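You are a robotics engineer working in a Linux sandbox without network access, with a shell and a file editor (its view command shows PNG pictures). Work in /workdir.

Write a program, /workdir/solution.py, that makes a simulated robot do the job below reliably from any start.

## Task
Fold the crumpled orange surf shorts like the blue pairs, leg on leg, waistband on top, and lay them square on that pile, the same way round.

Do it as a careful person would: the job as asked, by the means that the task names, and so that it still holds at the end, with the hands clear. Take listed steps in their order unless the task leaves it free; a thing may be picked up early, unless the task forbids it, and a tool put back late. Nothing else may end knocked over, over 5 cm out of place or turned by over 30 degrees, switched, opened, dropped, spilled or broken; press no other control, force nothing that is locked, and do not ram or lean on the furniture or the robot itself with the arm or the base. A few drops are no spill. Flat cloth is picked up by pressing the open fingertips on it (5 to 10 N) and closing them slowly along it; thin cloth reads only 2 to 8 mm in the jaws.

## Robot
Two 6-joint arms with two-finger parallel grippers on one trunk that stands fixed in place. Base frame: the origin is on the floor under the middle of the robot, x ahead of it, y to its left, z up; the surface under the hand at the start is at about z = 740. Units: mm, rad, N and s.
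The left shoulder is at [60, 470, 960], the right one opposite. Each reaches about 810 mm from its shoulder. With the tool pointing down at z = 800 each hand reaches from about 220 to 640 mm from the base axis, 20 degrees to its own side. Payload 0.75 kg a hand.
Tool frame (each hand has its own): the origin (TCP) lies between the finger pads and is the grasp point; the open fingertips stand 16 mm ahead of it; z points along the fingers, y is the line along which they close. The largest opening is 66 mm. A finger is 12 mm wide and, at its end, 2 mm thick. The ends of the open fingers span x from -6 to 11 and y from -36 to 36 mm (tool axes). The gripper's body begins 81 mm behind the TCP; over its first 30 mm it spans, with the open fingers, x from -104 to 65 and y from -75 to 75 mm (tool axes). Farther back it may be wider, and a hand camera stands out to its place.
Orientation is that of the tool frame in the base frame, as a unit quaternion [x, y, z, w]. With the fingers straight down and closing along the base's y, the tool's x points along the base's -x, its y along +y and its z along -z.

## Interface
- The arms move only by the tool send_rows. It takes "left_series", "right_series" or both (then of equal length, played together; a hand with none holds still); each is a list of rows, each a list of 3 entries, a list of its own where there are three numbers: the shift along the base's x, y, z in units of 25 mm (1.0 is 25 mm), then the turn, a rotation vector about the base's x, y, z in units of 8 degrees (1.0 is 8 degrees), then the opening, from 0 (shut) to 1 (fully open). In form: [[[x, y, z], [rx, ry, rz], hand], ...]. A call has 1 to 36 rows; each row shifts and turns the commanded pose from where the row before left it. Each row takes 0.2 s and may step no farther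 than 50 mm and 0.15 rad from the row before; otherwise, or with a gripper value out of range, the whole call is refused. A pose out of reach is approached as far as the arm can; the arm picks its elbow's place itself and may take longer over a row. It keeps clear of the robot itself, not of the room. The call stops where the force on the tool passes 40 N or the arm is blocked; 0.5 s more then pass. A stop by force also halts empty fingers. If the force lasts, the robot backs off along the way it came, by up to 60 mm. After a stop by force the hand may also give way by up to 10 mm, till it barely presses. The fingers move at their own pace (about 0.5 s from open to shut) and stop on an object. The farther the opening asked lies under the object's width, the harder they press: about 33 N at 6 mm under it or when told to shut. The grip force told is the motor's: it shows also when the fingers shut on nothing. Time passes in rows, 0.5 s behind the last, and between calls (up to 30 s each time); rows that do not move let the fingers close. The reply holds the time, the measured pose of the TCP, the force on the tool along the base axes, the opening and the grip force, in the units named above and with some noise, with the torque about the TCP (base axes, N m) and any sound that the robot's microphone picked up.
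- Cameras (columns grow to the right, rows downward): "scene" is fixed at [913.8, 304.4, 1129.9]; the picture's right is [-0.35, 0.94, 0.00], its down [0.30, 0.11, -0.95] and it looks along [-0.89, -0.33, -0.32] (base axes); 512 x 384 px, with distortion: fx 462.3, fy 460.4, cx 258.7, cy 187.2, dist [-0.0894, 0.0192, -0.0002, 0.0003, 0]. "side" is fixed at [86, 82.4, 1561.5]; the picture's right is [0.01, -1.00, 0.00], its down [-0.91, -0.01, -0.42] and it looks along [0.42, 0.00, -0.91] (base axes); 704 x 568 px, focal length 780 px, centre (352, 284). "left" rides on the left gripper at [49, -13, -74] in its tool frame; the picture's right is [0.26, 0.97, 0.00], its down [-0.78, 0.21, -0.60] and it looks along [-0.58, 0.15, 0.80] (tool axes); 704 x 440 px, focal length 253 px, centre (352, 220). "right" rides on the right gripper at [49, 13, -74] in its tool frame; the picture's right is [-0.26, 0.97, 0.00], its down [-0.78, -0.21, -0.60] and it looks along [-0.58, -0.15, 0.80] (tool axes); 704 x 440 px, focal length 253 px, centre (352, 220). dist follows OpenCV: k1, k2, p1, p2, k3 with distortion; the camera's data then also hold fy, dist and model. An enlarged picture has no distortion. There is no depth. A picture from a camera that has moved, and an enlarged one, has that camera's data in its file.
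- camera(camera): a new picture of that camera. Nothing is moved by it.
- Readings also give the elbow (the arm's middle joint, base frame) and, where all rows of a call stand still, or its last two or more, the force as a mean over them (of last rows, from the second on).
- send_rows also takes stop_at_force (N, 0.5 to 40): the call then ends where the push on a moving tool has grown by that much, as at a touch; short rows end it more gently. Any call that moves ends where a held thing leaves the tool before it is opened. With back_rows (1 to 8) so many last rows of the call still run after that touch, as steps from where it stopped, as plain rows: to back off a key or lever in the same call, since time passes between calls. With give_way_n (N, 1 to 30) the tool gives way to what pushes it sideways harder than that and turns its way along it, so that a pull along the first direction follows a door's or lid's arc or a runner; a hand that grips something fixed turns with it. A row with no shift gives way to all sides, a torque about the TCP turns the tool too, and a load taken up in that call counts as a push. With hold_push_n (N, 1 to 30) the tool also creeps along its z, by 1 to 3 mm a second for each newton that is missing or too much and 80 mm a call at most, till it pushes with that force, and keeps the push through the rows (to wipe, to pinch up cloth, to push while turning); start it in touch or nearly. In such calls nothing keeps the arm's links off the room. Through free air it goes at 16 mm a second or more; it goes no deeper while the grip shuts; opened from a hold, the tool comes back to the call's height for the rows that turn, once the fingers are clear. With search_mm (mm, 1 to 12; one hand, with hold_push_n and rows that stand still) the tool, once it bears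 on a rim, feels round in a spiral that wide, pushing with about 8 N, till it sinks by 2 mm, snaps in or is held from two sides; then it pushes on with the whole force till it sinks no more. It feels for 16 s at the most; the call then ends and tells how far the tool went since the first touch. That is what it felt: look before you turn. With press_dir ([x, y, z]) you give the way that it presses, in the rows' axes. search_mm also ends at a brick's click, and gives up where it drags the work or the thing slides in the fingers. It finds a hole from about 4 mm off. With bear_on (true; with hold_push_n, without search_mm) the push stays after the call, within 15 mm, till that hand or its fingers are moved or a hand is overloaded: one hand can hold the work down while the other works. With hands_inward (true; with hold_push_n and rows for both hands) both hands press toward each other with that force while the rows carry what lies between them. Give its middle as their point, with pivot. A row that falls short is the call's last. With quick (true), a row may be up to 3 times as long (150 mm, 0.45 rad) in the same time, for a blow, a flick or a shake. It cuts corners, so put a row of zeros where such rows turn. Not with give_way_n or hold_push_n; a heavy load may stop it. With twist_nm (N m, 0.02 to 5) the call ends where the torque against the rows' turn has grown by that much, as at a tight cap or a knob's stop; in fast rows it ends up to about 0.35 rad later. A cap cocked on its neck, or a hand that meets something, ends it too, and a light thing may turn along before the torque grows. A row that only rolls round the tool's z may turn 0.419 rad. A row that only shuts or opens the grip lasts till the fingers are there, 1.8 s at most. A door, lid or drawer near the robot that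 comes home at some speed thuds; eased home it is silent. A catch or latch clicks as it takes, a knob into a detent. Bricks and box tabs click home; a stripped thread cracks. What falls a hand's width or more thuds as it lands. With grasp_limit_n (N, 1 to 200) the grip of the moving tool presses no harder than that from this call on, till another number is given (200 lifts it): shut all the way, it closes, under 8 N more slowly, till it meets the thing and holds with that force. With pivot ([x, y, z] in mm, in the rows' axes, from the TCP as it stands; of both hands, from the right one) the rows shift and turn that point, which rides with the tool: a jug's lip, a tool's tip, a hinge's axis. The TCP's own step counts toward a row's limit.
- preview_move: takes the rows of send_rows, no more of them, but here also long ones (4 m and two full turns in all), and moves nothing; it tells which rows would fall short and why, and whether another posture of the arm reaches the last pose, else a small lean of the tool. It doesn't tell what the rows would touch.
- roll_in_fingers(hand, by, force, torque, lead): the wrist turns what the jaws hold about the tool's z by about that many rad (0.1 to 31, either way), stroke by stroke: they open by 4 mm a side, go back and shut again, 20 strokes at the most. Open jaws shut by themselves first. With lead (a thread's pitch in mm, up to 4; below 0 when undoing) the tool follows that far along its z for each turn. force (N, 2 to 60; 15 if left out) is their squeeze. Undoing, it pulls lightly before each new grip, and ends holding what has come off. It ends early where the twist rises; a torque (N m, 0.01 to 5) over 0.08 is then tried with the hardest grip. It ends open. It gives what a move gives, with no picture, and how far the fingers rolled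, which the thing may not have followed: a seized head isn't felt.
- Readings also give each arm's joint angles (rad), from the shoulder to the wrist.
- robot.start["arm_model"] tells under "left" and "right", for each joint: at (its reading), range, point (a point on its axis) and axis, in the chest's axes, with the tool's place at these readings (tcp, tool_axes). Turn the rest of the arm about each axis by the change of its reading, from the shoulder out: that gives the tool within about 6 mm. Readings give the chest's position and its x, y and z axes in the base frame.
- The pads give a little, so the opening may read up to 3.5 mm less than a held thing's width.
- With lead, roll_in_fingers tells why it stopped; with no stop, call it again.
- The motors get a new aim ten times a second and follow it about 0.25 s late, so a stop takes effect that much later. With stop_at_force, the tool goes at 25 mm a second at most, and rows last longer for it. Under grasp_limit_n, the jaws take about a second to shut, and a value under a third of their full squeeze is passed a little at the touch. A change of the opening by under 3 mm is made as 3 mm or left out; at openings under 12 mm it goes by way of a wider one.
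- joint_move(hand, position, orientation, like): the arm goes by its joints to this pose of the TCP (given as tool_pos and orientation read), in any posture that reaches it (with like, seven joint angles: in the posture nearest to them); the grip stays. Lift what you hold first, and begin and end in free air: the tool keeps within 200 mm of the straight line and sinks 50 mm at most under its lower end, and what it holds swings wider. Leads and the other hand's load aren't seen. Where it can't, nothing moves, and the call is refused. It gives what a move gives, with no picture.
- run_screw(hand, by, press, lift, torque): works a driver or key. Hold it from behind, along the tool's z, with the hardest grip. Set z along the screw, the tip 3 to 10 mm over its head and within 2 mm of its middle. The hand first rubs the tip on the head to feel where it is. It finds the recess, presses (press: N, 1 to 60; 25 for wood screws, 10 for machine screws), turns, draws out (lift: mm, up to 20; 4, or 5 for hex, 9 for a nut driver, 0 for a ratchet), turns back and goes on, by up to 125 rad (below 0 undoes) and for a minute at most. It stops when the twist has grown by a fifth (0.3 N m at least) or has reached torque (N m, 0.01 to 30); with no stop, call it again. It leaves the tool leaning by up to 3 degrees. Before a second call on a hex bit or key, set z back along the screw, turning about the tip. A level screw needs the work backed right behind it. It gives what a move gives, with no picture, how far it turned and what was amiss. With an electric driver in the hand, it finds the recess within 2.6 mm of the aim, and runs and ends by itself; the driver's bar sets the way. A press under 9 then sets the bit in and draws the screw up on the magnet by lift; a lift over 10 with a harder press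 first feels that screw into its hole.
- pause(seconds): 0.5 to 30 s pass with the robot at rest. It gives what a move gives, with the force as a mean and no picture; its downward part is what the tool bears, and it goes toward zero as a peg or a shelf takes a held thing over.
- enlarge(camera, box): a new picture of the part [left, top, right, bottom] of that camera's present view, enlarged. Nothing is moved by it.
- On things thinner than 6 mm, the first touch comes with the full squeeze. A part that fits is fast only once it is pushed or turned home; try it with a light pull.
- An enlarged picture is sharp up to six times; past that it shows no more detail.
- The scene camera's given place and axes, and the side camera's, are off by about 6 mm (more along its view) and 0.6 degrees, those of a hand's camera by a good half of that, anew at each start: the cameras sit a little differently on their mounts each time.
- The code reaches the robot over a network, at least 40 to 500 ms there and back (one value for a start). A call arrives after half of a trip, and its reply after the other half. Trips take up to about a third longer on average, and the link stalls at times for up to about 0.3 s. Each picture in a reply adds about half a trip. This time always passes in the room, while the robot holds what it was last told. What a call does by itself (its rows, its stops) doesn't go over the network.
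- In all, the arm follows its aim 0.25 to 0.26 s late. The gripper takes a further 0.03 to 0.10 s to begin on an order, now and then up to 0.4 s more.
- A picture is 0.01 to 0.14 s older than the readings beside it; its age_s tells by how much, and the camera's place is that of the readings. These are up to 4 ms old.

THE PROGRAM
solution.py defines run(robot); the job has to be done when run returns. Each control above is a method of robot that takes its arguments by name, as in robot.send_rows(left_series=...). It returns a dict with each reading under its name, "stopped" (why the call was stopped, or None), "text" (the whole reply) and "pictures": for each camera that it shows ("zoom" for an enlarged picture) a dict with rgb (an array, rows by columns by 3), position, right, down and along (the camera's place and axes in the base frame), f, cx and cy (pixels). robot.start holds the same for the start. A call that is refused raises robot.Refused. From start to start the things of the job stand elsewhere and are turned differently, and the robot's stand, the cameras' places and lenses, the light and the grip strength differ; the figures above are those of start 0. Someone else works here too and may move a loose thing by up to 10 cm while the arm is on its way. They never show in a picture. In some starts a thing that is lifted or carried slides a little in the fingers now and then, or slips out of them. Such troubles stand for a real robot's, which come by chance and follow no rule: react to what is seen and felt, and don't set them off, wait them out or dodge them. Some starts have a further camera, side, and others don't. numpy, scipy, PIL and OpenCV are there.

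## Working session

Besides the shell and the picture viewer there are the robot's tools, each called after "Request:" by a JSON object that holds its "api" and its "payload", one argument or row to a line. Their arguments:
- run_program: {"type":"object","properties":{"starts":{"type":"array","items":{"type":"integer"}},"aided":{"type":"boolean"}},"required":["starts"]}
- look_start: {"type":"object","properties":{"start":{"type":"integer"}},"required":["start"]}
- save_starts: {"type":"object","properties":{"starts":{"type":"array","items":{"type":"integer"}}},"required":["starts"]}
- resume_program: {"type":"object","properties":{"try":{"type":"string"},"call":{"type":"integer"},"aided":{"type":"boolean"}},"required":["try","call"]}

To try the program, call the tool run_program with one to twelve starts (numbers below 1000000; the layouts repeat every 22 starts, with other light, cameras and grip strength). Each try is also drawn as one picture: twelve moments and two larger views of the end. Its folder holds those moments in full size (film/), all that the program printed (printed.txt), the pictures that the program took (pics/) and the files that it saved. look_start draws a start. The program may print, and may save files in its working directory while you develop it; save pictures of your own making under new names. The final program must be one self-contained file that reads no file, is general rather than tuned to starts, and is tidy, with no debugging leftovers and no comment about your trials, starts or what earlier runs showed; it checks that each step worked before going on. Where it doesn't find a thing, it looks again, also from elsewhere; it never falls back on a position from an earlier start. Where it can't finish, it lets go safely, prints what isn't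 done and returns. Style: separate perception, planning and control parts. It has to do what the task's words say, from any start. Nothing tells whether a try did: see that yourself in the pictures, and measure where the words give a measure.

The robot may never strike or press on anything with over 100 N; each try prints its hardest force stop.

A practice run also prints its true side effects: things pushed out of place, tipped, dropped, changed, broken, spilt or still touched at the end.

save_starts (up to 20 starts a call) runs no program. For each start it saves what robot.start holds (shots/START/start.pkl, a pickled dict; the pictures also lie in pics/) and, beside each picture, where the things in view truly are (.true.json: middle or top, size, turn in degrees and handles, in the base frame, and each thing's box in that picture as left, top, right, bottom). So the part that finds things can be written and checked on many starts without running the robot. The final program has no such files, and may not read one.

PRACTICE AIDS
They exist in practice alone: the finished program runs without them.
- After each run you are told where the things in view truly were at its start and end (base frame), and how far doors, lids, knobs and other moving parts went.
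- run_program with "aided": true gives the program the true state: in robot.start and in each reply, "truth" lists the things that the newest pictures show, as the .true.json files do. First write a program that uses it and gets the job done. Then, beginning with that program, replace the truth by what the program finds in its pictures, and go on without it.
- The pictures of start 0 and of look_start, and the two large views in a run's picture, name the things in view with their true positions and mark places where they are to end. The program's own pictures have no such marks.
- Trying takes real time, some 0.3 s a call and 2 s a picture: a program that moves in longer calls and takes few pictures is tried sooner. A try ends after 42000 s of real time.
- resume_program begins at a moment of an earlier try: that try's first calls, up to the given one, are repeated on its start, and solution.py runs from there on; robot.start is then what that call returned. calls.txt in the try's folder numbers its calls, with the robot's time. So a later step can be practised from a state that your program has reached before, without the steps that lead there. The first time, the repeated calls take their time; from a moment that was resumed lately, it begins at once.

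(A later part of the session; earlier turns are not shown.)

```bash
cd /workdir && cat exp/j11.py; cat exp/dbg.py; cat mk2.py
```

```text
def offset(point, turn, ahead, left, z):
    return at_height(point + ahead * heading(turn) + left * heading(turn + 90), z)

def spatula(point, turn, lean, opening):
    """The left hand with its lower fingertip at the point."""
    up = np.cos(np.radians(lean)) * heading(turn - 90) + np.sin(np.radians(lean)) * UP
    return Pose(LEFT, point + 33 * opening * up, turn, opening=opening).leaning(turn - 90, lean)

def waist_tip(view, guess, turn):
    seen = WAIST_TIP.close_up(view, guess, turn); rim = rim_near(view, orange, seen, 70); side = heading(turn + 90)
    return seen + (12 - (seen - farthest(rim, turn + 90)) @ side) * side

def hems_grasp(tip, turn):
    pose = Pose(RIGHT, offset(tip, turn, 25, 2, 733), turn + 15)
    rake = np.zeros(3)
    lv = pose.level()
    if np.hypot(lv.out, lv.across) <= V['lvl'] and abs(lv.yaw - pose.yaw) < 1: pose = lv
    else:
        pose = pose.moved(heading(turn + 105) * V['rake'][0]).in_reach()
        slope = abs(pose.axes[2, 1]); rake = heading(turn + 105) * V['rake'][1] * min(1, slope / .3) - 31 * slope * UP
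        pose = pose.but(out=pose.moved(rake).in_reach().out).moved((33 * slope + 1) * UP)
    def correct(view):
        seen = HEM_TIPS.close_up(view, tip, turn); NOTE['hems'] = seen
        return None if seen is None else hems_grasp(seen, turn)
    return Grasp(pose, slanted(pose), rake, correct)

def edge_point(view, guess, facing):
    """Where the cloth's edge crosses the line through the guess along that heading."""
    rim = rim_near(view, orange, guess, 75)
    if rim is None: return None
    rim = rim[np.abs((rim - guess) @ heading(facing + 90)) < 10]
    return None if not len(rim) else guess + ((rim - guess) @ heading(facing)).max() * heading(facing)

def centre_grasp(edge):
    pose = Pose(LEFT, at_height(edge + [12, 0, 0], 731), 90, opening=.7).level()
    def correct(view):
        seen = edge_point(view, edge, 180); NOTE['C'] = seen
        return None if seen is None else centre_grasp(seen)
    return Grasp(pose, slanted(pose), 10 * heading(pose.yaw - 90), correct)

def hip_grasp(edge):
    pose = Pose(RIGHT, at_height(edge - [V['inset'], 0, 0], V['press']), 0).level()
    def correct(view):
        seen = edge_point(view, edge, 0); NOTE['H'] = seen
        return None if seen is None else hip_grasp(seen)
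    return Grasp(pose, pose.axes[:, 2] - 0.3 * UP, correct=correct)

TABLE_VIEW = Pose(LEFT, np.array([250., 400, 1200]), -25).pointing_at(np.array([290., 60, 760]))
def pile_view(pile):
    return Pose(RIGHT, pile.place(-95, 158, 1200), 15).pointing_at(pile.place(25, 118, 760))

def watch_pose(pile):
    return Pose(LEFT, pile.place(30, -190, 1080), -75).pointing_at(pile.place(110, 10, 770))

class Job:
    def __init__(s, robot): s.arms = Arms(robot); s.robot = robot
    def survey(s):
        a = s.arms; guess = Pile(np.array([295., -220, 764]), np.array([573., -220, 770]))
        a.move((1, TABLE_VIEW, pile_view(guess)), quick=True)
        pics = {h: a.picture(h) for h in HANDS}
        for h in HANDS: a.mount[h] = mount_shift(h, [pics[h], s.robot.start['pictures'][h]])
        s.first = pics[LEFT]; s.view = View(pics[LEFT], a.mount[LEFT]); s.heap = find_heap(s.view, np.array([450., 110, 0]))
        pile = find_pile(View(pics[RIGHT], a.mount[RIGHT]), guess.place(139, 158, 0)); found = []
        for mark, g in ((PILE_NEAR, pile.near), (PILE_FAR, pile.far)):
            found.append(a.home_in(RIGHT, mark, a.home_in(RIGHT, mark, g, 0), 0, 55))
        s.pile = Pile(*found); a.table_edge = s.pile.near[0] - 60; s.over = pile_view(s.pile); a.move((1, s.over, watch_pose(s.pile)), quick=True); s.watched = find_pile(a.look(LEFT), s.pile.place(139, 158, 0)); print('watched', I(s.pile.measure(np.array([s.watched.near, s.watched.far]))), end='; '); v = a.look(RIGHT); pile = find_pile(v, s.pile.place(139, 158, 0))
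        s.pile_turn = v.turn_onto([pile.near, pile.far], found); CHECK_PILE(s, pile)
    def draw_nearer(s):
        a = s.arms; h = s.heap; found = [a.home_in(LEFT, HEM_TIPS, h.hems, h.turn)]; print('' if found[0] is not None else 'NO HEMS', end=''); found.append(a.home_in(LEFT, WAIST_TIP, h.waist + found[0] - h.hems, h.turn))
        s.table_turn = s.view.turn_onto([h.hems, h.waist], found); s.view = View(s.first, a.mount[LEFT], s.table_turn, a.table_edge); h = s.heap = Heap(found[1], found[0]); s.turn0 = s.table_turn
        if flat_distance(h.hems, SHOULDER[RIGHT]) < 622: return
        x = np.clip(h.hems[0], 300, 325); goal = np.array([x, -470 + np.sqrt(560 ** 2 - (x - 60) ** 2), h.hems[2]]); shift = goal - h.hems
        px, py, z = V['drag']; p = Pose(LEFT, offset(h.hems, h.turn, px - 283, py - 86, z), 90).level(); q = p.moved(shift).level(); n = int(np.linalg.norm(shift) / 20) + 1
        t0 = DBG['spy'].tr; a.move((1, p.moved(130 * UP)), quick=True)
        a.move((2, p.moved(50 * UP)), (4, p), (n, q), (1, q.moved(4 * UP)), (3, q.moved(90 * UP))); a.move((1, TABLE_VIEW), quick=True)
        s.view = a.look(LEFT, s.table_turn); s.heap = find_heap(s.view, offset(goal, h.turn, 160, 40, 0)); TRUTH('side' if 'side' in s.robot.start['pictures'] else 'scene')
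        t1 = DBG['spy'].tr; inv0, a0 = heap_frame(t0); inv1, a1 = heap_frame(t1); pts = lambda t: t['own_corners'] + [t['neck']]
        print('drag', I(shift[:2]), 'moved', I((np.array(t1['neck']) - t0['neck'])[:2]), 'turn %.0f' % (a1 - a0), 'warp', ', '.join(I(inv1(q) - inv0(p)) for p, q in zip(pts(t0), pts(t1))), end='; '); DBG['t0'] = t1
    def take_waist(s, w, turn):
        a = s.arms; dx, depth, h = V['neck']; tip = offset(w, turn, 3, -19, 773)
        at = lambda d, z, op=1: spatula(offset(tip, turn, dx, -d, z), turn, 55, op)
        a.move((1, at(-45, 835)), quick=True); a.move((3, at(-32, 782))); view = a.look(LEFT)
        first = tip; tip = find_band_corner(view, tip, turn, 35)
        z0 = a.feel_table(at(-32, 757)); pass
        tip = find_band_corner(view, at_height(tip, z0 + BAND_HEIGHT), turn, 25); z = z0 + h; t0 = a.reading['time']
        lag = a.creep([at(-30, z - 14), at(-24, z - 7), at(-18, z - 3), at(-12, z)])
        second = tip; tip = find_band_corner(a.look(LEFT), tip, turn, 15); pass
        lag = a.creep([at(-6, z)], lag); pass
        for d in (depth, depth + 9):
            a.move((2, at(d / 2, z).moved(lag)), (2, at(d, z + 1).moved(lag))); got = (a.tip(LEFT) - at(d, z).tip); a.picture(LEFT)
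            a.move((2, at(d, z + 7, .4).moved(lag)), (2, at(d, z + 13, 0).moved(lag)), (1, at(d, z + 14, 0).moved(lag))); print('| d', d, '(' + I(got) + ')', a.opening(LEFT), end=' ')
            if a.opening(LEFT) > 3.2 or d > depth: break
            z -= 4; a.move((2, at(d, z + 2).moved(lag)), (3, at(-8, z - 2).moved(lag)))
    def leg_on_leg(s):
        s.draw_nearer()
        a = s.arms; h = s.heap
        w = a.home_in(LEFT, WAIST_TIP, h.waist, h.turn); NOTE['waist'] = w
        G = a.close_in([hems_grasp(h.hems, h.turn)]); h = Heap(w, NOTE['hems']); CHECK_HEAP(s, [0] + G)
        s.take_waist(w, h.turn)
        a.pinch(G); SAY('shut')
        x0 = s.pile.near[0] + 25; yr = max(-105, s.pile.near[1] + 70) - 178; l, r = a.aim[LEFT], a.aim[RIGHT]; over = 25 * (yr < s.pile.near[1] + 30); y = yr + V['span'] / 2
        def at(x, z, yaw, dy, more=0):
            p, q = both_hands(np.array([x0 + x, y + dy, z]), 90, V['span'] + more, Pose(LEFT, UP, yaw), Pose(RIGHT, UP, V['ryaw'])); return p.leaning(-90, 45), q.moved(over * UP)
        a.move((4, l.moved(90 * UP), r.moved(110 * UP))); SAY('up'); a.picture(RIGHT)
        a.move((1, *at(250, 1150, -90, -25, -22)), (3, *at(min(385, 705 - x0), 1085, -90, -50)), (3, *at(min(350, 690 - x0), 1000, -90, -50)), (7, *at(110, 830, -75, -50)), (3, *at(30, 778, -55, V['pull'] - 35, 5)), (2, *at(0, 760, -45, V['pull'], 10))); SAY('held')
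        l, r = a.aim[LEFT], a.aim[RIGHT]
        a.move((1, l.moved(4 * UP, opening=.35), r.moved(2 * UP, opening=.6)), (2, l.moved([0, 25, 15], opening=.35), r.moved(8 * UP, opening=.6)), (2, l.moved([0, 60, 80], opening=.35), r.moved(90 * UP, opening=.6)))
        a.move((1, TABLE_VIEW, Pose(RIGHT, np.array([330., -330, 980]), 60)), quick=True)
        s.middle = np.array([x0 + 100, y, 752])
    def take_across(s):
        rim = outline(s.arms.look(LEFT, s.table_turn), orange, s.middle, 150)
        a = s.arms; x0 = rim[:, 0].min(); top = rim[(rim[:, 0] > x0 + 50) & (rim[:, 0] < x0 + 140), 1].max(); k = top - V['u']
        cut = lambda y: rim[np.abs(rim[:, 1] - y) < 8, 0]; C, H = np.array([cut(k).min(), k, 750]), np.array([cut(k - V['du']).max(), k - V['du'], 750]); CHECK_HALF(s, top, C, H)
        G = a.close_in([centre_grasp(C), hip_grasp(H)]); print('CH', NOTE['C'][0].round(), NOTE['H'][0].round(), 'lean', I([G[1].pose.yaw, G[1].pose.out, G[1].pose.across]), end='; ')
        a.pinch(G); print('F', I(a.reading['right_force']), end=' '); SAY('shut')
        return flat_distance(a.aim[LEFT].tip, a.aim[RIGHT].tip)
    def lay(s, d):
        a = s.arms; d -= V['slack']; l, r = a.aim[LEFT], a.aim[RIGHT]; P = s.pile; x = P.near[0] + 45; t = P.turn
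        def hands(c, alpha, low=0):
            while not Pose(LEFT, c, 0).reachable(): c = c + [0, 2, 0]
            return Pose(LEFT, c, alpha, opening=0), Pose(RIGHT, c + d * heading(alpha - 90) + (25 - low) * heading(alpha) - low * UP, alpha - 90, opening=0).leaning(alpha, 25 - low)
        at = lambda y, z, alpha=90, low=25: hands(np.array([x, y, z]), alpha, low)
        way = (l.tip - r.tip) * [1, 1, 0] / (d + V['slack']); a.move((2, l.moved(22 * UP), r.moved(way * V['slack'] + 28 * UP)), (3, l.moved(75 * UP), r.moved(way * V['slack'] + 80 * UP))); SAY('up')
        a.move((3, *hands(at_height(l.tip + [10, 30, 0], 880), 90, 25)), (5, *at(55, 1030)), (2, *at(65, 1010))); SAY('hang'); HANG(s)
        z = V['hz']; y1 = P.near[1]; al = V['free']
        a.move((2, *at(45, 975)), (6, *at(-100, 900, 90, 20)), (3, *at((y1 - 100) / 2, z + 30, 85, 10)), (4, *hands(P.place(62, -22, z + 10), t + 72)), (4, *hands(P.place(62, -5, z - 10), t + al))); SAY('down')
        l, r = a.aim[LEFT].but(out=0), a.aim[RIGHT]; pass
        a.move((2, l.moved([0, 3, 0], opening=.35)), (2, l.moved([-25, 40, 25], opening=.35)), (2, l.moved([-45, 125, 90], opening=.35)))
        a.move((1, watch_pose(P)), quick=True); s.turn = t + al; start = P.measure(r.tip)
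        s.tow(P.place(start[0] - 5, 190, V['tz'])); s.tow(P.place(start[0] - 35, 255, V['tz']))
        for _ in range(6):
            packet = s.watch(); grip = at_height(a.tip(RIGHT), V['tz']); lag = (a.aim[RIGHT].tip - grip) * [1, 1, 0]
            via, end = plan_tow(grip, packet, P.place(139, 140 + V['shift'], 0), t + V['skew']); print('h', I(P.measure(grip)), 'via', I(P.measure(via)), 'end', I(P.measure(end)))
            if flat_distance(grip, end) < 28: break
            s.tow(via + lag)
        h = a.aim[RIGHT].but(tip=at_height(end + lag, 792))
        a.move((2, h), (2, h.moved([-6, 0, 2], opening=.45)), (3, h.moved([-12, 0, 70], opening=.45)))
        a.move((1, s.over), quick=True); s.watch()
    def tow(s, goal):
        a = s.arms; here = a.aim[RIGHT].tip; count = int(flat_distance(goal, here) / 22) + 1; legs = []
        for there in np.linspace(here, goal, count + 1)[1:]:
            s.turn = trailing(s.turn, here, there); here = there
            legs.append((1, Pose(RIGHT, here, s.turn - 90, opening=0).leaning(s.turn, np.clip((s.pile.measure(here)[0] - 60) / 6, 0, 30)).in_reach()))
        a.move(*legs)
    def watch(s):
        a = s.arms; W = s.watched; P = s.pile; seen = find_packet(a.look(LEFT), W.place(150, 60, 0), s.turn - P.turn + W.turn)
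        packet = Pile(*[P.place(*W.measure(p), 782) for p in (seen.near, seen.far)]); t = DBG['spy'].tr; p = true_pile() if DBG['spy'].blue else P
        print(' pred %.0f saw %.0f' % (s.turn - P.turn, packet.turn - P.turn), 'C', I(P.measure(packet.near)), 'N', I(P.measure(packet.far)), '/', I(p.measure(np.array(t['neck']))) if t else '', a.opening(RIGHT), end=' '); s.turn = packet.turn
        return packet
    def packet(s):
        rim = outline(s.arms.look(RIGHT, s.pile_turn), orange, s.pile.place(120, 140, 782), 100); CHECK_PACKET(s, rim); return rim
    def tug(s, name, guess, facing, goal, swing=0):
        a = s.arms
        def grasp(p):
            n = heading(facing); pose = Pose(RIGHT, at_height(p - 14 * n, V['tz']), facing + 90, opening=.7).level()
            def correct(view):
                if name == 'O': rim = rim_near(view, orange, at_height(guess, 783), 45); seen = None if rim is None else farthest(rim, facing)
                else: seen = edge_point(view, at_height(p, 783), facing)
                NOTE['tug'] = seen; return None if seen is None else grasp(seen)
            return Grasp(pose, slanted(pose), -12 * n, correct)
        G = a.close_in([grasp(guess)])
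        if G is None: print('no', name, end='; '); return
        a.pinch(G); print('\n ', name, I(s.pile.measure(NOTE['tug'])), 'grip', a.opening(RIGHT), end=' '); p = a.aim[RIGHT]
        q = p.but(tip=at_height(goal - 24 * heading(facing + swing), 783), yaw=p.yaw + swing); n = int(flat_distance(p.tip, q.tip) / 15) + 2
        a.move((2, p.but(tip=at_height(p.tip, 800))), (n, q.moved(17 * UP)), (2, q)); print(a.opening(RIGHT), end=' ')
        a.move((2, q.moved(5 * heading(facing + swing), opening=.45)), (2, q.moved(25 * heading(facing + swing) + 50 * UP, opening=.45))); a.move((1, s.over), quick=True); s.packet()
    def correct(s):
        T = lambda: [np.array(q) for q in DBG['spy'].tr['own_corners'] + [DBG['spy'].tr['neck']]]; P = s.pile; t = P.turn
        o = max(T()[:2], key=lambda q: q @ heading(-55)); s.tug('O', o, t - 55, P.place(195, 305, 0))
        for name, share, across in V['tugs']:
            c = T(); w = (c[2] + c[3]) / 2; n = c[4]; skew = wrap(angle_of(n - w) - 90 - t)
            s.tug(name, n + share * (w - n), t + skew, P.place(276, across, 0), -skew)

def HANG(s):
    s.arms.picture(RIGHT); s.arms.picture(LEFT); t = DBG['spy'].tr; h = s.arms.tip(RIGHT); print('[', ', '.join(I(np.subtract(q, h)[[0, 2]]) for q in t['own_corners'] + [t['neck']]), ']', end=' ')

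def WHERE(s):
    s.arms.picture(LEFT); t = DBG['spy'].tr; p = true_pile()
    print('[', ', '.join(I(p.measure(np.array(q))) for q in t['own_corners'] + [t['neck']]), 'z', I([q[2] for q in t['own_corners'][:2]]), '] ')

def run(robot):
    job = Job(SPY(robot)); DEBUG(job); job.survey(); job.leg_on_leg()
    if not GOOD_HALF(): return
    job.lay(job.take_across()); job.packet()

def variant_values(k):
    return dict(neck=(5, 19, 24.5), lvl=26, rake=(0, 14), u=245, span=422, drag=(415, 100, 737), inset=42, du=[42, 55][k // 2 % 2], press=718, slack=18, hz=830, tz=805, free=52, ryaw=[45, 85, 45][k // 4], pull=[10, 35][k % 2], shift=8, skew=-2)

import json, time
np.set_printoptions(suppress=True, precision=0, linewidth=200)
NOTE = {}; V = {}; DBG = {}
I = lambda v: ' '.join('%.0f' % x for x in np.ravel(v))
class SPY:
    def __init__(s, robot):
        s.r = robot; s.start = robot.start; s.Refused = robot.Refused; s.f = open('log.jsonl', 'w'); s.tr = s.blue = None; s.n = 0; s.arms = None; DBG['spy'] = s; s.log('start', robot.start)
    def log(s, tag, r):
        for t in r.get('truth', []):
            if t['name'].startswith('orange'): s.tr = t
            if 'blue' in t['name'] and t['centre'][2] > 758:
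                if s.blue and flat_distance(s.blue['centre'], t['centre']) + abs(s.blue['yaw'] - t['yaw']) > 3: print('PILE MOVED', s.n, I(np.subtract(t['centre'], s.blue['centre'])[:2]), end='; ')
                s.blue = t
        d = {k: v for k, v in r.items() if k not in ('pictures', 'text', 'arm_model')}; d['tag'] = tag; d['call'] = s.n; s.n += 1
        if s.arms: d['aim'] = {h: [*p.tip, p.yaw, p.out, p.across, p.opening] for h, p in s.arms.aim.items()}
        s.f.write(json.dumps(d, default=lambda o: o.tolist()) + '\n'); s.f.flush(); return r
    def send_rows(s, **k):
        r = s.r.send_rows(**k); odd = [f'{a[:24]} {str(b)[:75]}' for a, b in r.items() if a.startswith('stopped in') or 'out of reach' in a]
        if odd: print(f'!{s.n} t={r["time"]}', *odd, end='; ')
        s.pending = r; return r
    def camera(s, camera): return s.log('cam ' + camera, s.r.camera(camera=camera))
    def enlarge(s, **k): return s.log('zoom', s.r.enlarge(**k))
def DEBUG(job):
    spy = DBG['spy']; spy.arms = job.arms; DBG['job'] = job; k = variant(spy); V.update(variant_values(k)); print('variant', k, end='; '); DBG['t0'] = spy.tr
    send = spy.send_rows
    def flush():
        if getattr(spy, 'pending', None): r, spy.pending = spy.pending, None; spy.log('move', r)
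    def wrapped(**k): flush(); return send(**k)
    spy.send_rows = wrapped; play = job.arms._play
    def played(*a): r = play(*a); flush(); return r
    job.arms._play = played
def SAY(tag): a = DBG['job'].arms; print(tag, a.reading['time'], [a.opening(h) for h in HANDS], end='; ')
def TRUTH(cam='scene'): DBG['spy'].camera(cam)
def heap_frame(t):
    a = np.array(np.array(t['own_corners'])[:, :2].tolist() + [t['neck'][:2]]) @ [1, 1j]; b = np.array([[492, 92], [467, 214], [479, 158], [531, 136], [446, 265]]) @ [1, 1j]
    r = ((a - a.mean()) * np.conj(b - b.mean())).sum(); r /= abs(r)
    def inv(p): z = (p[0] + 1j * p[1] - a.mean()) / r + b.mean(); return np.array([z.real, z.imag])
    return inv, np.degrees(np.angle(r))
def true_pile():
    b = DBG['spy'].blue; c = np.array(b['centre'], float); t = b['yaw'] + 90; n = c - 139 * heading(t) + 158.5 * heading(t + 90); return Pile(n, n + 278 * heading(t))
def CHECK_PILE(s, wide):
    if DBG['spy'].blue: p = true_pile(); print('pile err', I((s.pile.near - p.near)[:2]), ',', I((s.pile.far - p.far)[:2]), 'cam %.0f' % np.degrees(Rotation.from_matrix(s.pile_turn).magnitude()), end='; ')
def CHECK_HEAP(s, G):
    if DBG['t0'] and V.get('heap'):
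        inv, a = heap_frame(DBG['t0']); print('heap turn err %.0f wide' % (s.heap.turn - a), I(inv(s.heap.waist) - [428.5, 280]), ',', I(inv(s.heap.hems) - [283, 86]), 'close', I(inv(NOTE['waist']) - [428.5, 280]), ',', I(inv(NOTE['hems']) - [283, 86]), 'lean', I([G[1].pose.out, G[1].pose.across]), end='; ')
def GOOD_HALF():
    TRUTH('side' if 'side' in DBG['spy'].start['pictures'] else 'scene'); t = DBG['spy'].tr
    if not t: return True
    c = np.array(t['own_corners']); dO, dW = np.linalg.norm(c[0] - c[1]), np.linalg.norm((c[2] - c[3])[:2]); print('dO %.0f dW %.0f' % (dO, dW), end='; '); return dO < 75 and dW < 75
def CHECK_HALF(s, top, C, H):
    t = DBG['spy'].tr; print('top err %.0f' % (top - t['neck'][1]) if t else '', 'CH', I([C[0], H[0], C[1]]), end='; ')
def CHECK_PACKET(s, rim):
    t = DBG['spy'].tr; m = s.pile.measure(rim); print('\nseen' if not DBG.get('seen') else 'seen', I([m[:, 0].min(), m[:, 0].max(), m[:, 1].min(), m[:, 1].max()]), end=' ')
    DBG['seen'] = 1
    if t:
        p = true_pile(); print('|', ', '.join(n + ' ' + I(p.measure(np.array(q))) for n, q in zip(['O0', 'O1', 'W2', 'W3', 'N'], t['own_corners'] + [t['neck']])), 'top %.0f' % t['top_z'], 't', s.arms.reading['time'], end='; ')

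import pickle, os, base64
def PLAIN(v):
    if isinstance(v, (Pose, Pile)): return ('obj', type(v).__name__, dict(v.__dict__))
    return {k: PLAIN(x) for k, x in v.items()} if isinstance(v, dict) else v
def REBUILD(v):
    if isinstance(v, tuple) and v and isinstance(v[0], str) and v[0] == 'obj': return globals()[v[1]](**v[2])
    return {k: REBUILD(x) for k, x in v.items()} if isinstance(v, dict) else v
def CHECKPOINT(s, name):
    a = s.arms; spy = DBG['spy']
    st = dict(key=a.reading['left_tool_pos'] + a.reading['right_tool_pos'], time=a.reading['time'], name=name, blue=spy.blue, tr=spy.tr, arms={k: getattr(a, k) for k in ('aim', 'mount', 'table_edge')},
              job={k: v for k, v in s.__dict__.items() if k not in ('arms', 'robot', 'first', 'view', 'heap')})
    open(f'state_{name}.b64', 'w').write(base64.b64encode(pickle.dumps(PLAIN(st))).decode()); print(f'<{name} {spy.n - 1}>', end=' ')
def RESTORE(job):
    spy = DBG['spy']; r = spy.start
    if r['time'] < 5: return None
    st = min([REBUILD(pickle.loads(base64.b64decode(b))) for b in STATES], key=lambda st: np.linalg.norm(np.subtract(st['key'], r['left_tool_pos'] + r['right_tool_pos'])) + abs(st['time'] - r['time']))
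    job.arms.__dict__.update(st['arms']); job.__dict__.update(st['job']); spy.blue = st['blue']; spy.tr = st['tr']; print('from', st['name'], 'dt %.1f' % (r['time'] - st['time']), end='; '); return st['name']
"""mk2.py job.py starts... [@RUN:name]: builds solution.py with the experiment wrapper"""
import sys,pickle,glob
src=''.join(open(f).read() for f in sorted(glob.glob('src/[a-d]_*.py'))+sys.argv[1].split(',')+['exp/dbg.py'])
keys=[pickle.load(open(f'shots/{i}/start.pkl','rb')) for i in sys.argv[2:] if i[0]!='@']
states=[open(f).read() for a in sys.argv[2:] if a[0]=='@' for f in glob.glob('runs/%s_start*/state_%s.b64'%tuple(a[1:].split(':')))]
src+=f"STATES={states}\nKEYS={[k['left_tool_pos']+k['right_tool_pos']+list(map(float,k['pictures']['scene']['position'])) for k in keys]}\ndef variant(robot): s=robot.start; return int.from_bytes(os.urandom(2),'big') if s['time']>5 else int(np.argmin(np.linalg.norm(np.array(KEYS)-(s['left_tool_pos']+s['right_tool_pos']+list(s['pictures']['scene']['position'])),axis=1)))\n"
open('solution.py','w').write(src)
```

```bash
cd /workdir && ls runs | tr '\n' ' ' | tail -c 1500; echo; cat rs.py pk.py tools.py dry4.py; cat exp/j9.py | sed -n 60,174p
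```

```text
art7 013_start0 013_start12 013_start13 013_start14 013_start16 013_start19 013_start2 013_start20 013_start21 013_start4 013_start7 013_start9 014_start0 014_start11 014_start12 014_start13 014_start15 014_start16 014_start19 014_start2 014_start20 014_start3 014_start5 014_start7 015_start0 015_start11 015_start12 015_start13 015_start14 015_start15 015_start16 015_start2 015_start3 015_start4 015_start5 015_start7 016_start0 017_start0 017_start10 017_start11 017_start12 017_start15 017_start16 017_start18 017_start3 017_start5 017_start6 017_start7 017_start8 018_start0 018_start10 018_start11 018_start12 018_start15 018_start17 018_start18 018_start3 018_start5 018_start6 018_start7 018_start8 019_start0 019_start10 019_start11 019_start12 019_start15 019_start17 019_start18 019_start3 019_start5 019_start6 019_start7 019_start8 020_start0 020_start10 020_start11 020_start12 020_start15 020_start17 020_start18 020_start3 020_start5 020_start6 020_start7 020_start8 021_start0 021_start10 021_start11 021_start12 021_start15 021_start17 021_start18 021_start3 021_start5 021_start6 021_start7 021_start8 022_start0 022_start10 022_start11 022_start12 022_start15 022_start17 022_start18 022_start3 022_start5 022_start6 022_start7 022_start8 023_start7 024_start15 025_start18 026_start6 027_start7 028_start11 029_start7 030_start0 031_start6 032_start1 032_start13 032_start14 032_start15 032_start19 032_start2 032_start20 032_start21 032_start4 032_start6 032_start7 032_start9 
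"""rs.py RUN cols start[:i,j]... : rectified side pictures with the true corners"""
import sys
from tools import *
run=sys.argv[1]; cols=int(sys.argv[2]); ims=[];labs=[]
x,y,sc=(180,720),(-330,480),1.7
for a in sys.argv[3:]:
    s,*sel=a.split(':'); R=f'runs/{run}_start{s}'; F=sorted(glob.glob(R+'/pics/*side.png'))[1:]
    T=[d for d in map(json.loads,open(R+'/log.jsonl')) if d['tag']=='cam side']
    for i in ([int(k) for k in sel[0].split(',')] if sel else range(len(F))):
        if i>=len(F): continue
        im=rect(load(F[i]),748,x,y,sc)
        for t in T[i].get('truth',[]):
            if t['name'].startswith('orange'):
                for nm,p in zip(['O0','O1','W2','W3','N'],t['own_corners']+[t['neck']]):
                    u=(int((y[1]-p[1])/sc),int((x[1]-p[0])/sc)); cv2.circle(im,u,3,(255,255,0),1); cv2.putText(im,nm,(u[0]+4,u[1]),0,.35,(255,255,0),1)
        ims.append(im); labs.append(s+' '+F[i][-12:-9])
mont(ims,'tmp/m1.png',cols,ims[0].shape[1],labs)
"""pk.py RUN cols starts: the views from over the pile after the lay, rectified"""
import sys
from tools import *
ims=[];labs=[]
for s in sys.argv[3:]:
    s,*sel=s.split(':'); R=f'runs/{sys.argv[1]}_start{s}'
    F=[f for f in sorted(glob.glob(R+'/pics/*right.png')) if json.load(open(f[:-4]+'.json'))['position'][2]>1150 and int(f[-13:-10])>25]
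    for f in ([F[int(i)] for i in sel[0].split(',')] if sel else F):
        ims.append(rect(load(f),785,(210,650),(-640,-130),1.3)); labs.append(s+' '+f[-13:-10])
mont(ims,'tmp/a2.png',int(sys.argv[2]),ims[0].shape[1],labs)
import numpy as np, cv2, json, glob, pickle
from mont import mont
np.set_printoptions(suppress=True,precision=1,linewidth=200)
def load(f):
    p=json.load(open(f[:-4]+'.json'))
    p={k:(np.array(v,float) if isinstance(v,list) else v) for k,v in p.items()}
    p['rgb']=cv2.imread(f)[:,:,::-1].copy(); return p
def proj(p,P):
    d=np.asarray(P,float)-p['position']; z=d@p['along']; z=np.where(z>1,z,np.nan); x=d@p['right']/z; y=d@p['down']/z
    if 'dist' in p:
        k=p['dist']; r=x*x+y*y; s=1+k[0]*r+k[1]*r*r; x,y=x*s,y*s
    return np.stack([p['cx']+p['f']*x,p['cy']+p.get('fy',p['f'])*y],-1)
def rect(p,z=742,x=(150,950),y=(-750,750),s=1.0,grid=True):
    X,Y=np.meshgrid(np.arange(x[1],x[0],-s),np.arange(y[1],y[0],-s),indexing='ij')
    uv=np.nan_to_num(proj(p,np.stack([X,Y,np.full_like(X,z)],-1)),nan=-10).astype(np.float32)
    im=cv2.remap(p['rgb'],uv[...,0]-.5,uv[...,1]-.5,cv2.INTER_CUBIC)[:,:,::-1].copy()
    if grid: im=drawgrid(im,x,y,s)
    return im
def drawgrid(im,x,y,s):
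    for gx in range(int(np.ceil(x[0]/100))*100,x[1],100):
        for gy in range(int(np.ceil(y[0]/100))*100,y[1],100):
            cv2.drawMarker(im,(int((y[1]-gy)/s),int((x[1]-gx)/s)),(255,255,255),cv2.MARKER_CROSS,5)
        cv2.putText(im,str(gx),(2,int((x[1]-gx)/s)+4),0,.4,(255,255,0),1)
    for gy in range(int(np.ceil(y[0]/100))*100,y[1],100): cv2.putText(im,str(gy),(int((y[1]-gy)/s)-12,im.shape[0]-4),0,.4,(255,255,0),1)
    return im
def ray(p,u,v):
    d=p['along']+p['right']*(u-p['cx'])/p['f']+p['down']*(v-p['cy'])/p.get('fy',p['f']); return d/np.linalg.norm(d)
def tri(*obs):
    A=np.zeros((3,3));b=np.zeros(3)
    for p,u,v in obs:
        d=ray(p,u,v); M=np.eye(3)-np.outer(d,d); A+=M; b+=M@p['position']
    x=np.linalg.solve(A,b); return x,[round(float(np.linalg.norm(np.cross(x-p['position'],ray(p,u,v)))),1) for p,u,v in obs]
"""dry run of solution.py against a kinematic stub that draws flat outlines"""
import sys,pickle,json,numpy as np,os,importlib.util,cv2,time
from scipy.spatial.transform import Rotation as Rot
sys.path.insert(0,'/workdir/exp'); import lib2
AX=np.array([[0.2565,0.9666,0.0],[-0.775,0.2062,-0.5974],[-0.5776,0.1525,0.8021]])
HEAP=[(455,264,768),(442,266,765),(415,270,768),(385,222,750),(330,175,745),(355,140,745),(305,135,750),(290,103,752),(300,88,750),(290,72,752),(300,60,750),(385,-10,760),(470,0,750),(572,-22,745),(604,78,742),(500,200,750)]
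PILE=[(-139,158),(139,158),(139,-27),(61,-60),(61,-158),(-139,-110)]
class Stub:
    class Refused(Exception): pass
    def __init__(s,i):
        s.start=pickle.load(open(f'/workdir/shots/{i}/start.pkl','rb')); T=s.start['truth']=[t for c in ('side','scene','right') for t in json.load(open(f'/workdir/shots/{i}/pics/000_{c}.true.json'))['things']]; s.s=dict(s.start); s.s.pop('arm_model')
        s.t=[t for t in T if t['name'].startswith('orange')][0]; f,a=lib2.heap_frame(s.t); s.cloth=np.array([[*f(x,y),z] for x,y,z in HEAP])
        b=[t for t in T if 'blue' in t['name'] and t['centre'][2]>758] or [dict(name='blue',centre=[436,-410,764],yaw=-89)]; T+=b; s.pile=np.array([[x+b[0]['centre'][0],y+b[0]['centre'][1],768] for x,y in PILE]); s.k=0
        s.fing={h:(np.asarray(s.start['pictures'][h]['rgb']).max(2)<70)&(np.arange(440)[:,None]>135) for h in('left','right')}; s.n=0
    def send_rows(s,**k):
        s.s=dict(s.s); n=0; s.n+=1; was=s.s['left_opening']
        for h in('left','right'):
            J=[]
            for r in k.get(h+'_series',[]):
                m=3 if k.get('quick') else 1
                assert np.linalg.norm(r[0])*25<=50*m and np.radians(np.linalg.norm(r[1])*8)<=.15*m and 0<=r[2]<=1
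                p=np.array(s.s[h+'_tool_pos'])+np.array(r[0])*25; s.s[h+'_tool_pos']=p.tolist(); R=Rot.from_rotvec(np.radians(r[1])*8)*Rot.from_quat(s.s[h+'_orientation'])
                s.s[h+'_orientation']=R.as_quat().tolist(); s.s[h+'_opening']=max(5,r[2]*66); w,j=lib2.joints(h,p,R.as_matrix()); J.append([w,*j])
            n=max(n,len(J)); J=np.array(J)
            if len(J) and (J[:,0].max()>598.5 or np.abs(np.diff(J[:,1],prepend=J[0,1])).max()>(45 if k.get('quick') else 25) or J[:,2].max()>120 or J[:,2].min()<8 or np.abs(J[:,3]).max()>165): print('\n  PLAN',s.n,h,'reach %.0f'%J[:,0].max(),'q4',J[:,1].round(),'q5',J[:,2].min().round(),J[:,2].max().round(),'q6',J[:,3].min().round(),J[:,3].max().round())
        assert n<=36
        if was<6 and s.s["left_opening"]>6:
            s.k+=1; x,y,_=s.s['left_tool_pos']
            if y>50 and s.k==1: y-=60; s.cloth=np.array([(x-28,y,750),(x+160,y,750),(x+240,y-200,750),(x+245,y-440,750),(x-28,y-430,750)]); s.t=dict(s.t,own_corners=[[0,0,0]]*4,neck=[x,y,750])
            else: s.cloth=s.pile*[1,1,0]+[-15,20,782]; c=s.cloth.tolist(); s.t=dict(s.t,own_corners=[c[4],c[4],c[2],c[2]],neck=c[1])
        s.s['time']=round(s.s['time']+n*.2+.7,1); return s.s
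    def enlarge(s,**k): return {}
    def camera(s,camera):
        s.s['time']+=.3
        if camera not in('left','right'): return dict(truth=[s.t])
        R=Rot.from_quat(s.s[camera+'_orientation']).as_matrix(); m=np.array([1,1 if camera=='left' else -1,1]); A=AX*m*np.array([[m[1]],[1],[1]])@R.T; c=np.array(s.s[camera+'_tool_pos'])+R@(np.array([48.8,-12.8,-73.6])*m)
        im=np.full((440,704,3),(165,125,85),np.uint8)
        for V,col in((s.pile,(40,80,170)),(s.cloth,(200,85,40))):
            X=np.concatenate([np.linspace(a,b,30) for a,b in zip(V,np.roll(V,-1,0))]); d=(X-c)@A.T; u=d[:,:2]/np.maximum(d[:,2:],5)*252.9+[351.5,219.5]; cv2.fillPoly(im,[np.round(u).astype(np.int32)],col)
        im[s.fing[camera]]=30
        if os.environ.get('SAVE'): cv2.imwrite(f'dry_{s.n}_{camera}.png',im[:,:,::-1])
        return dict(truth=[s.t],pictures={camera:dict(rgb=im,position=c,right=A[0],down=A[1],along=A[2],f=252.9,cx=352,cy=220)})
sp=importlib.util.spec_from_file_location('sol','/workdir/solution.py'); m=importlib.util.module_from_spec(sp); sys.modules['sol']=m; sp.loader.exec_module(m)
os.chdir('/workdir/tmp')
m.find_band_corner=lambda v,g,t,r:g
def feel(s,p): s.move((3,p)); s.move((3,p.moved([0,0,-25]))); m.NOTE['touch']=[740]; return 740
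m.Arms.feel_table=feel
if hasattr(m.Job,'watch'):
    def watch(s):
        g=s.arms.tip('right'); c=g+m.turned([-25,240,0],s.turn); print('skew %.0f'%(s.turn-s.pile.turn),end=' '); return m.Pile(c,c+270*m.heading(s.turn))
    m.Job.watch=watch
for i in sys.argv[1:]:
    print('\n== start',i); t=time.process_time(); m.run(Stub(int(i))); print('cpu %.1f'%(time.process_time()-t))
        s.first = pics[LEFT]; s.view = View(pics[LEFT], a.mount[LEFT]); s.heap = find_heap(s.view, np.array([450., 110, 0]))
        pile = find_pile(View(pics[RIGHT], a.mount[RIGHT]), guess.place(139, 158, 0)); found = []
        for mark, g in ((PILE_NEAR, pile.near), (PILE_FAR, pile.far)):
            found.append(a.home_in(RIGHT, mark, a.home_in(RIGHT, mark, g, 0), 0, 55))
        s.pile = Pile(*found); a.table_edge = s.pile.near[0] - 60; s.over = pile_view(s.pile); a.move((1, s.over), quick=True); v = a.look(RIGHT); pile = find_pile(v, s.pile.place(139, 158, 0))
        s.pile_turn = v.turn_onto([pile.near, pile.far], found); CHECK_PILE(s, pile)
    def draw_nearer(s):
        a = s.arms; h = s.heap; found = [a.home_in(LEFT, HEM_TIPS, h.hems, h.turn)]; print('' if found[0] is not None else 'NO HEMS', end=''); found.append(a.home_in(LEFT, WAIST_TIP, h.waist + found[0] - h.hems, h.turn))
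        s.table_turn = s.view.turn_onto([h.hems, h.waist], found); s.view = View(s.first, a.mount[LEFT], s.table_turn, a.table_edge); h = s.heap = Heap(found[1], found[0]); s.turn0 = s.table_turn
        if flat_distance(h.hems, SHOULDER[RIGHT]) < 622: return
        x = np.clip(h.hems[0], 300, 325); goal = np.array([x, -470 + np.sqrt(560 ** 2 - (x - 60) ** 2), h.hems[2]]); shift = goal - h.hems
        px, py, z = V['drag']; p = Pose(LEFT, offset(h.hems, h.turn, px - 283, py - 86, z), 90).level(); q = p.moved(shift).level(); n = int(np.linalg.norm(shift) / 20) + 1
        t0 = DBG['spy'].tr; a.move((1, p.moved(130 * UP)), quick=True)
        a.move((2, p.moved(50 * UP)), (4, p), (n, q), (1, q.moved(4 * UP)), (3, q.moved(90 * UP))); a.move((1, TABLE_VIEW), quick=True)
        s.view = a.look(LEFT, s.table_turn); s.heap = find_heap(s.view, offset(goal, h.turn, 160, 40, 0)); TRUTH('side' if 'side' in s.robot.start['pictures'] else 'scene')
        t1 = DBG['spy'].tr; inv0, a0 = heap_frame(t0); inv1, a1 = heap_frame(t1); pts = lambda t: t['own_corners'] + [t['neck']]
        print('drag', I(shift[:2]), 'moved', I((np.array(t1['neck']) - t0['neck'])[:2]), 'turn %.0f' % (a1 - a0), 'warp', ', '.join(I(inv1(q) - inv0(p)) for p, q in zip(pts(t0), pts(t1))), end='; '); DBG['t0'] = t1
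    def take_waist(s, w, turn):
        a = s.arms; dx, depth, h = V['neck']; tip = offset(w, turn, 3, -19, 773)
        at = lambda d, z, op=1: spatula(offset(tip, turn, dx, -d, z), turn, 55, op)
        a.move((1, at(-45, 835)), quick=True); a.move((3, at(-32, 782))); view = a.look(LEFT)
        first = tip; tip = find_band_corner(view, tip, turn, 35)
        z0 = a.feel_table(at(-32, 757)); pass
        tip = find_band_corner(view, at_height(tip, z0 + BAND_HEIGHT), turn, 25); z = z0 + h; t0 = a.reading['time']
        lag = a.creep([at(-30, z - 14), at(-24, z - 7), at(-18, z - 3), at(-12, z)])
        second = tip; tip = find_band_corner(a.look(LEFT), tip, turn, 15); pass
        lag = a.creep([at(-6, z)], lag); pass
        for d in (depth, depth + 9):
            a.move((2, at(d / 2, z).moved(lag)), (2, at(d, z + 1).moved(lag))); got = (a.tip(LEFT) - at(d, z).tip); a.picture(LEFT)
            a.move((2, at(d, z + 7, .4).moved(lag)), (2, at(d, z + 13, 0).moved(lag)), (1, at(d, z + 14, 0).moved(lag))); print('| d', d, '(' + I(got) + ')', a.opening(LEFT), end=' ')
            if a.opening(LEFT) > 3.2 or d > depth: break
            z -= 4; a.move((2, at(d, z + 2).moved(lag)), (3, at(-8, z - 2).moved(lag)))
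    def leg_on_leg(s):
        s.draw_nearer()
        a = s.arms; h = s.heap
        w = a.home_in(LEFT, WAIST_TIP, h.waist, h.turn); NOTE['waist'] = w
        G = a.close_in([hems_grasp(h.hems, h.turn)]); h = Heap(w, NOTE['hems']); CHECK_HEAP(s, [0] + G)
        s.take_waist(w, h.turn)
        a.pinch(G); SAY('shut')
        x0 = s.pile.near[0] + 25; yr = max(-105, s.pile.near[1] + 70) - 178; l, r = a.aim[LEFT], a.aim[RIGHT]; over = 25 * (yr < s.pile.near[1] + 30); y = yr + V['span'] / 2
        def at(x, z, yaw, lean, span=V['span']):
            p, q = both_hands(np.array([x0 + x, y, z]), 90, span, Pose(LEFT, UP, yaw), Pose(RIGHT, UP, 85)); return p.leaning(-90, lean), q.moved(over * UP)
        a.move((4, l.moved(90 * UP), r.moved(110 * UP)), (1, *at(250, 1150, -90, 45, 400)), (3, *at(385, 1085, -90, 45)), (3, *at(350, 1000, -90, 45)), (8, *at(85, 815, -70, 45)), (4, *at(0, 760, -45, 45))); SAY('held')
        l, r = a.aim[LEFT], a.aim[RIGHT]
        a.move((1, l.moved(4 * UP, opening=.35), r.moved(2 * UP, opening=.6)), (2, l.moved([0, 25, 15], opening=.35), r.moved(8 * UP, opening=.6)), (2, l.moved([0, 60, 80], opening=.35), r.moved(90 * UP, opening=.6)))
        a.move((1, TABLE_VIEW, Pose(RIGHT, np.array([330., -330, 980]), 60)), quick=True)
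        s.middle = np.array([x0 + 100, y, 752]); CHECKPOINT(s, 'half')
    def take_across(s):
        rim = outline(s.arms.look(LEFT, s.table_turn), orange, s.middle, 150)
        a = s.arms; x0 = rim[:, 0].min(); top = rim[(rim[:, 0] > x0 + 50) & (rim[:, 0] < x0 + 140), 1].max(); k = top - V['u']
        cut = lambda y: rim[np.abs(rim[:, 1] - y) < 8, 0]; C, H = np.array([cut(k).min(), k, 750]), np.array([cut(k - V['du']).max(), k - V['du'], 750]); CHECK_HALF(s, top, C, H)
        G = a.close_in([centre_grasp(C), hip_grasp(H)]); print('CH', NOTE['C'][0].round(), NOTE['H'][0].round(), 'lean', I([G[1].pose.yaw, G[1].pose.out, G[1].pose.across]), end='; ')
        a.pinch(G); print('F', I(a.reading['right_force']), end=' '); SAY('shut')
        return flat_distance(a.aim[LEFT].tip, a.aim[RIGHT].tip)
    def lay(s, d):
        a = s.arms; d -= V['slack']; l, r = a.aim[LEFT], a.aim[RIGHT]; P = s.pile; x = P.near[0] + 45; t = P.turn
        def hands(c, alpha, low=0):
            while not Pose(LEFT, c, 0).reachable(): c = c + [0, 2, 0]
            return Pose(LEFT, c, alpha, opening=0), Pose(RIGHT, c + d * heading(alpha - 90) + (25 - low) * heading(alpha) - low * UP, alpha - 90, opening=0).leaning(alpha, 25 - low)
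        at = lambda y, z, alpha=90, low=25: hands(np.array([x, y, z]), alpha, low)
        way = (l.tip - r.tip) * [1, 1, 0] / (d + V['slack']); a.move((2, l.moved(22 * UP), r.moved(way * V['slack'] + 28 * UP)), (3, l.moved(75 * UP), r.moved(way * V['slack'] + 80 * UP))); SAY('up')
        a.move((3, *hands(at_height(l.tip + [10, 30, 0], 880), 90, 25)), (5, *at(55, 1030)), (2, *at(65, 1010))); SAY('hang'); WHERE(s)
        z = V['hz']; y1 = P.near[1]; al = V['free']
        a.move((2, *at(45, 975)), (6, *at(-100, 900, 90, 20)), (3, *at((y1 - 100) / 2, z + 30, 85, 10)), (4, *hands(P.place(62, -22, z + 10), t + 72)), (4, *hands(P.place(62, -5, z - 10), t + al))); SAY('down')
        l, r = a.aim[LEFT].but(out=0), a.aim[RIGHT]; pass
        a.move((2, l.moved([0, 3, 0], opening=.35)), (2, l.moved([-25, 40, 25], opening=.35)), (2, l.moved([-45, 125, 90], opening=.35)))
        a.move((1, Pose(LEFT, P.place(0, -230, 1130), -25).pointing_at(P.place(60, 60, 770))), quick=True)
        here = P.measure(r.tip); alpha = al + 5
        for n, goal in enumerate([(here[0] - 15, 190), (here[0] - 60, V['wide']), (110, (V['wide'] + 245) / 2), (32, 245)]):
            goal = np.array(goal, float); legs = []; count = int(np.linalg.norm(goal - here) / 22) + 1; step = (goal - here) / count
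            for _ in range(count):
                here = here + step; alpha -= np.degrees(np.linalg.norm(step) / 150 * np.sin(np.radians(alpha + 45) - np.arctan2(step[1], -step[0])))
                legs.append((1, Pose(RIGHT, P.place(*here, V['tz']), t + alpha - 90, opening=0).leaning(t + alpha, np.clip((here[0] - 60) / 6, 0, 30)).in_reach()))
            a.move(*legs)
            if n == 2: print(a.opening(RIGHT), end=' '); WHERE(s)
        h = a.aim[RIGHT].but(tip=P.place(28, 245, 792))
        a.move((2, h), (2, h.moved([-6, 0, 2], opening=.45)), (3, h.moved([-12, 0, 70], opening=.45)))
        a.move((1, s.over), quick=True)
    def packet(s):
        rim = outline(s.arms.look(RIGHT, s.pile_turn), orange, s.pile.place(120, 140, 782), 100); CHECK_PACKET(s, rim); return rim
    def tug(s, name, guess, facing, goal, swing=0):
        a = s.arms
        def grasp(p):
            n = heading(facing); pose = Pose(RIGHT, at_height(p - 14 * n, V['tz']), facing + 90, opening=.7).level()
            def correct(view):
                if name == 'O': rim = rim_near(view, orange, at_height(guess, 783), 45); seen = None if rim is None else farthest(rim, facing)
                else: seen = edge_point(view, at_height(p, 783), facing)
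                NOTE['tug'] = seen; return None if seen is None else grasp(seen)
            return Grasp(pose, slanted(pose), -12 * n, correct)
        G = a.close_in([grasp(guess)])
        if G is None: print('no', name, end='; '); return
        a.pinch(G); print('\n ', name, I(s.pile.measure(NOTE['tug'])), 'grip', a.opening(RIGHT), end=' '); p = a.aim[RIGHT]
        q = p.but(tip=at_height(goal - 24 * heading(facing + swing), 783), yaw=p.yaw + swing); n = int(flat_distance(p.tip, q.tip) / 15) + 2
        a.move((2, p.but(tip=at_height(p.tip, 800))), (n, q.moved(17 * UP)), (2, q)); print(a.opening(RIGHT), end=' ')
        a.move((2, q.moved(5 * heading(facing + swing), opening=.45)), (2, q.moved(25 * heading(facing + swing) + 50 * UP, opening=.45))); a.move((1, s.over), quick=True); s.packet()
    def correct(s):
        T = lambda: [np.array(q) for q in DBG['spy'].tr['own_corners'] + [DBG['spy'].tr['neck']]]; P = s.pile; t = P.turn
        o = max(T()[:2], key=lambda q: q @ heading(-55)); s.tug('O', o, t - 55, P.place(195, 305, 0))
        for name, share, across in V['tugs']:
            c = T(); w = (c[2] + c[3]) / 2; n = c[4]; skew = wrap(angle_of(n - w) - 90 - t)
            s.tug(name, n + share * (w - n), t + skew, P.place(276, across, 0), -skew)

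def WHERE(s):
    s.arms.picture(LEFT); t = DBG['spy'].tr; p = true_pile()
    print('[', ', '.join(I(p.measure(np.array(q))) for q in t['own_corners'] + [t['neck']]), 'z', I([q[2] for q in t['own_corners'][:2]]), '] ')

def run(robot):
    job = Job(SPY(robot)); DEBUG(job)
    if not RESTORE(job):
        job.survey(); job.leg_on_leg()
        if not GOOD_HALF(): return
    job.lay(job.take_across()); job.packet()

def variant_values(k):
    return dict(neck=(5, 19, 24.5), lvl=26, rake=(0, 14), u=240, span=422, drag=(415, 100, 737), inset=56, du=40, press=718, slack=15, hz=830, tz=805, free=55, wide=255)
```

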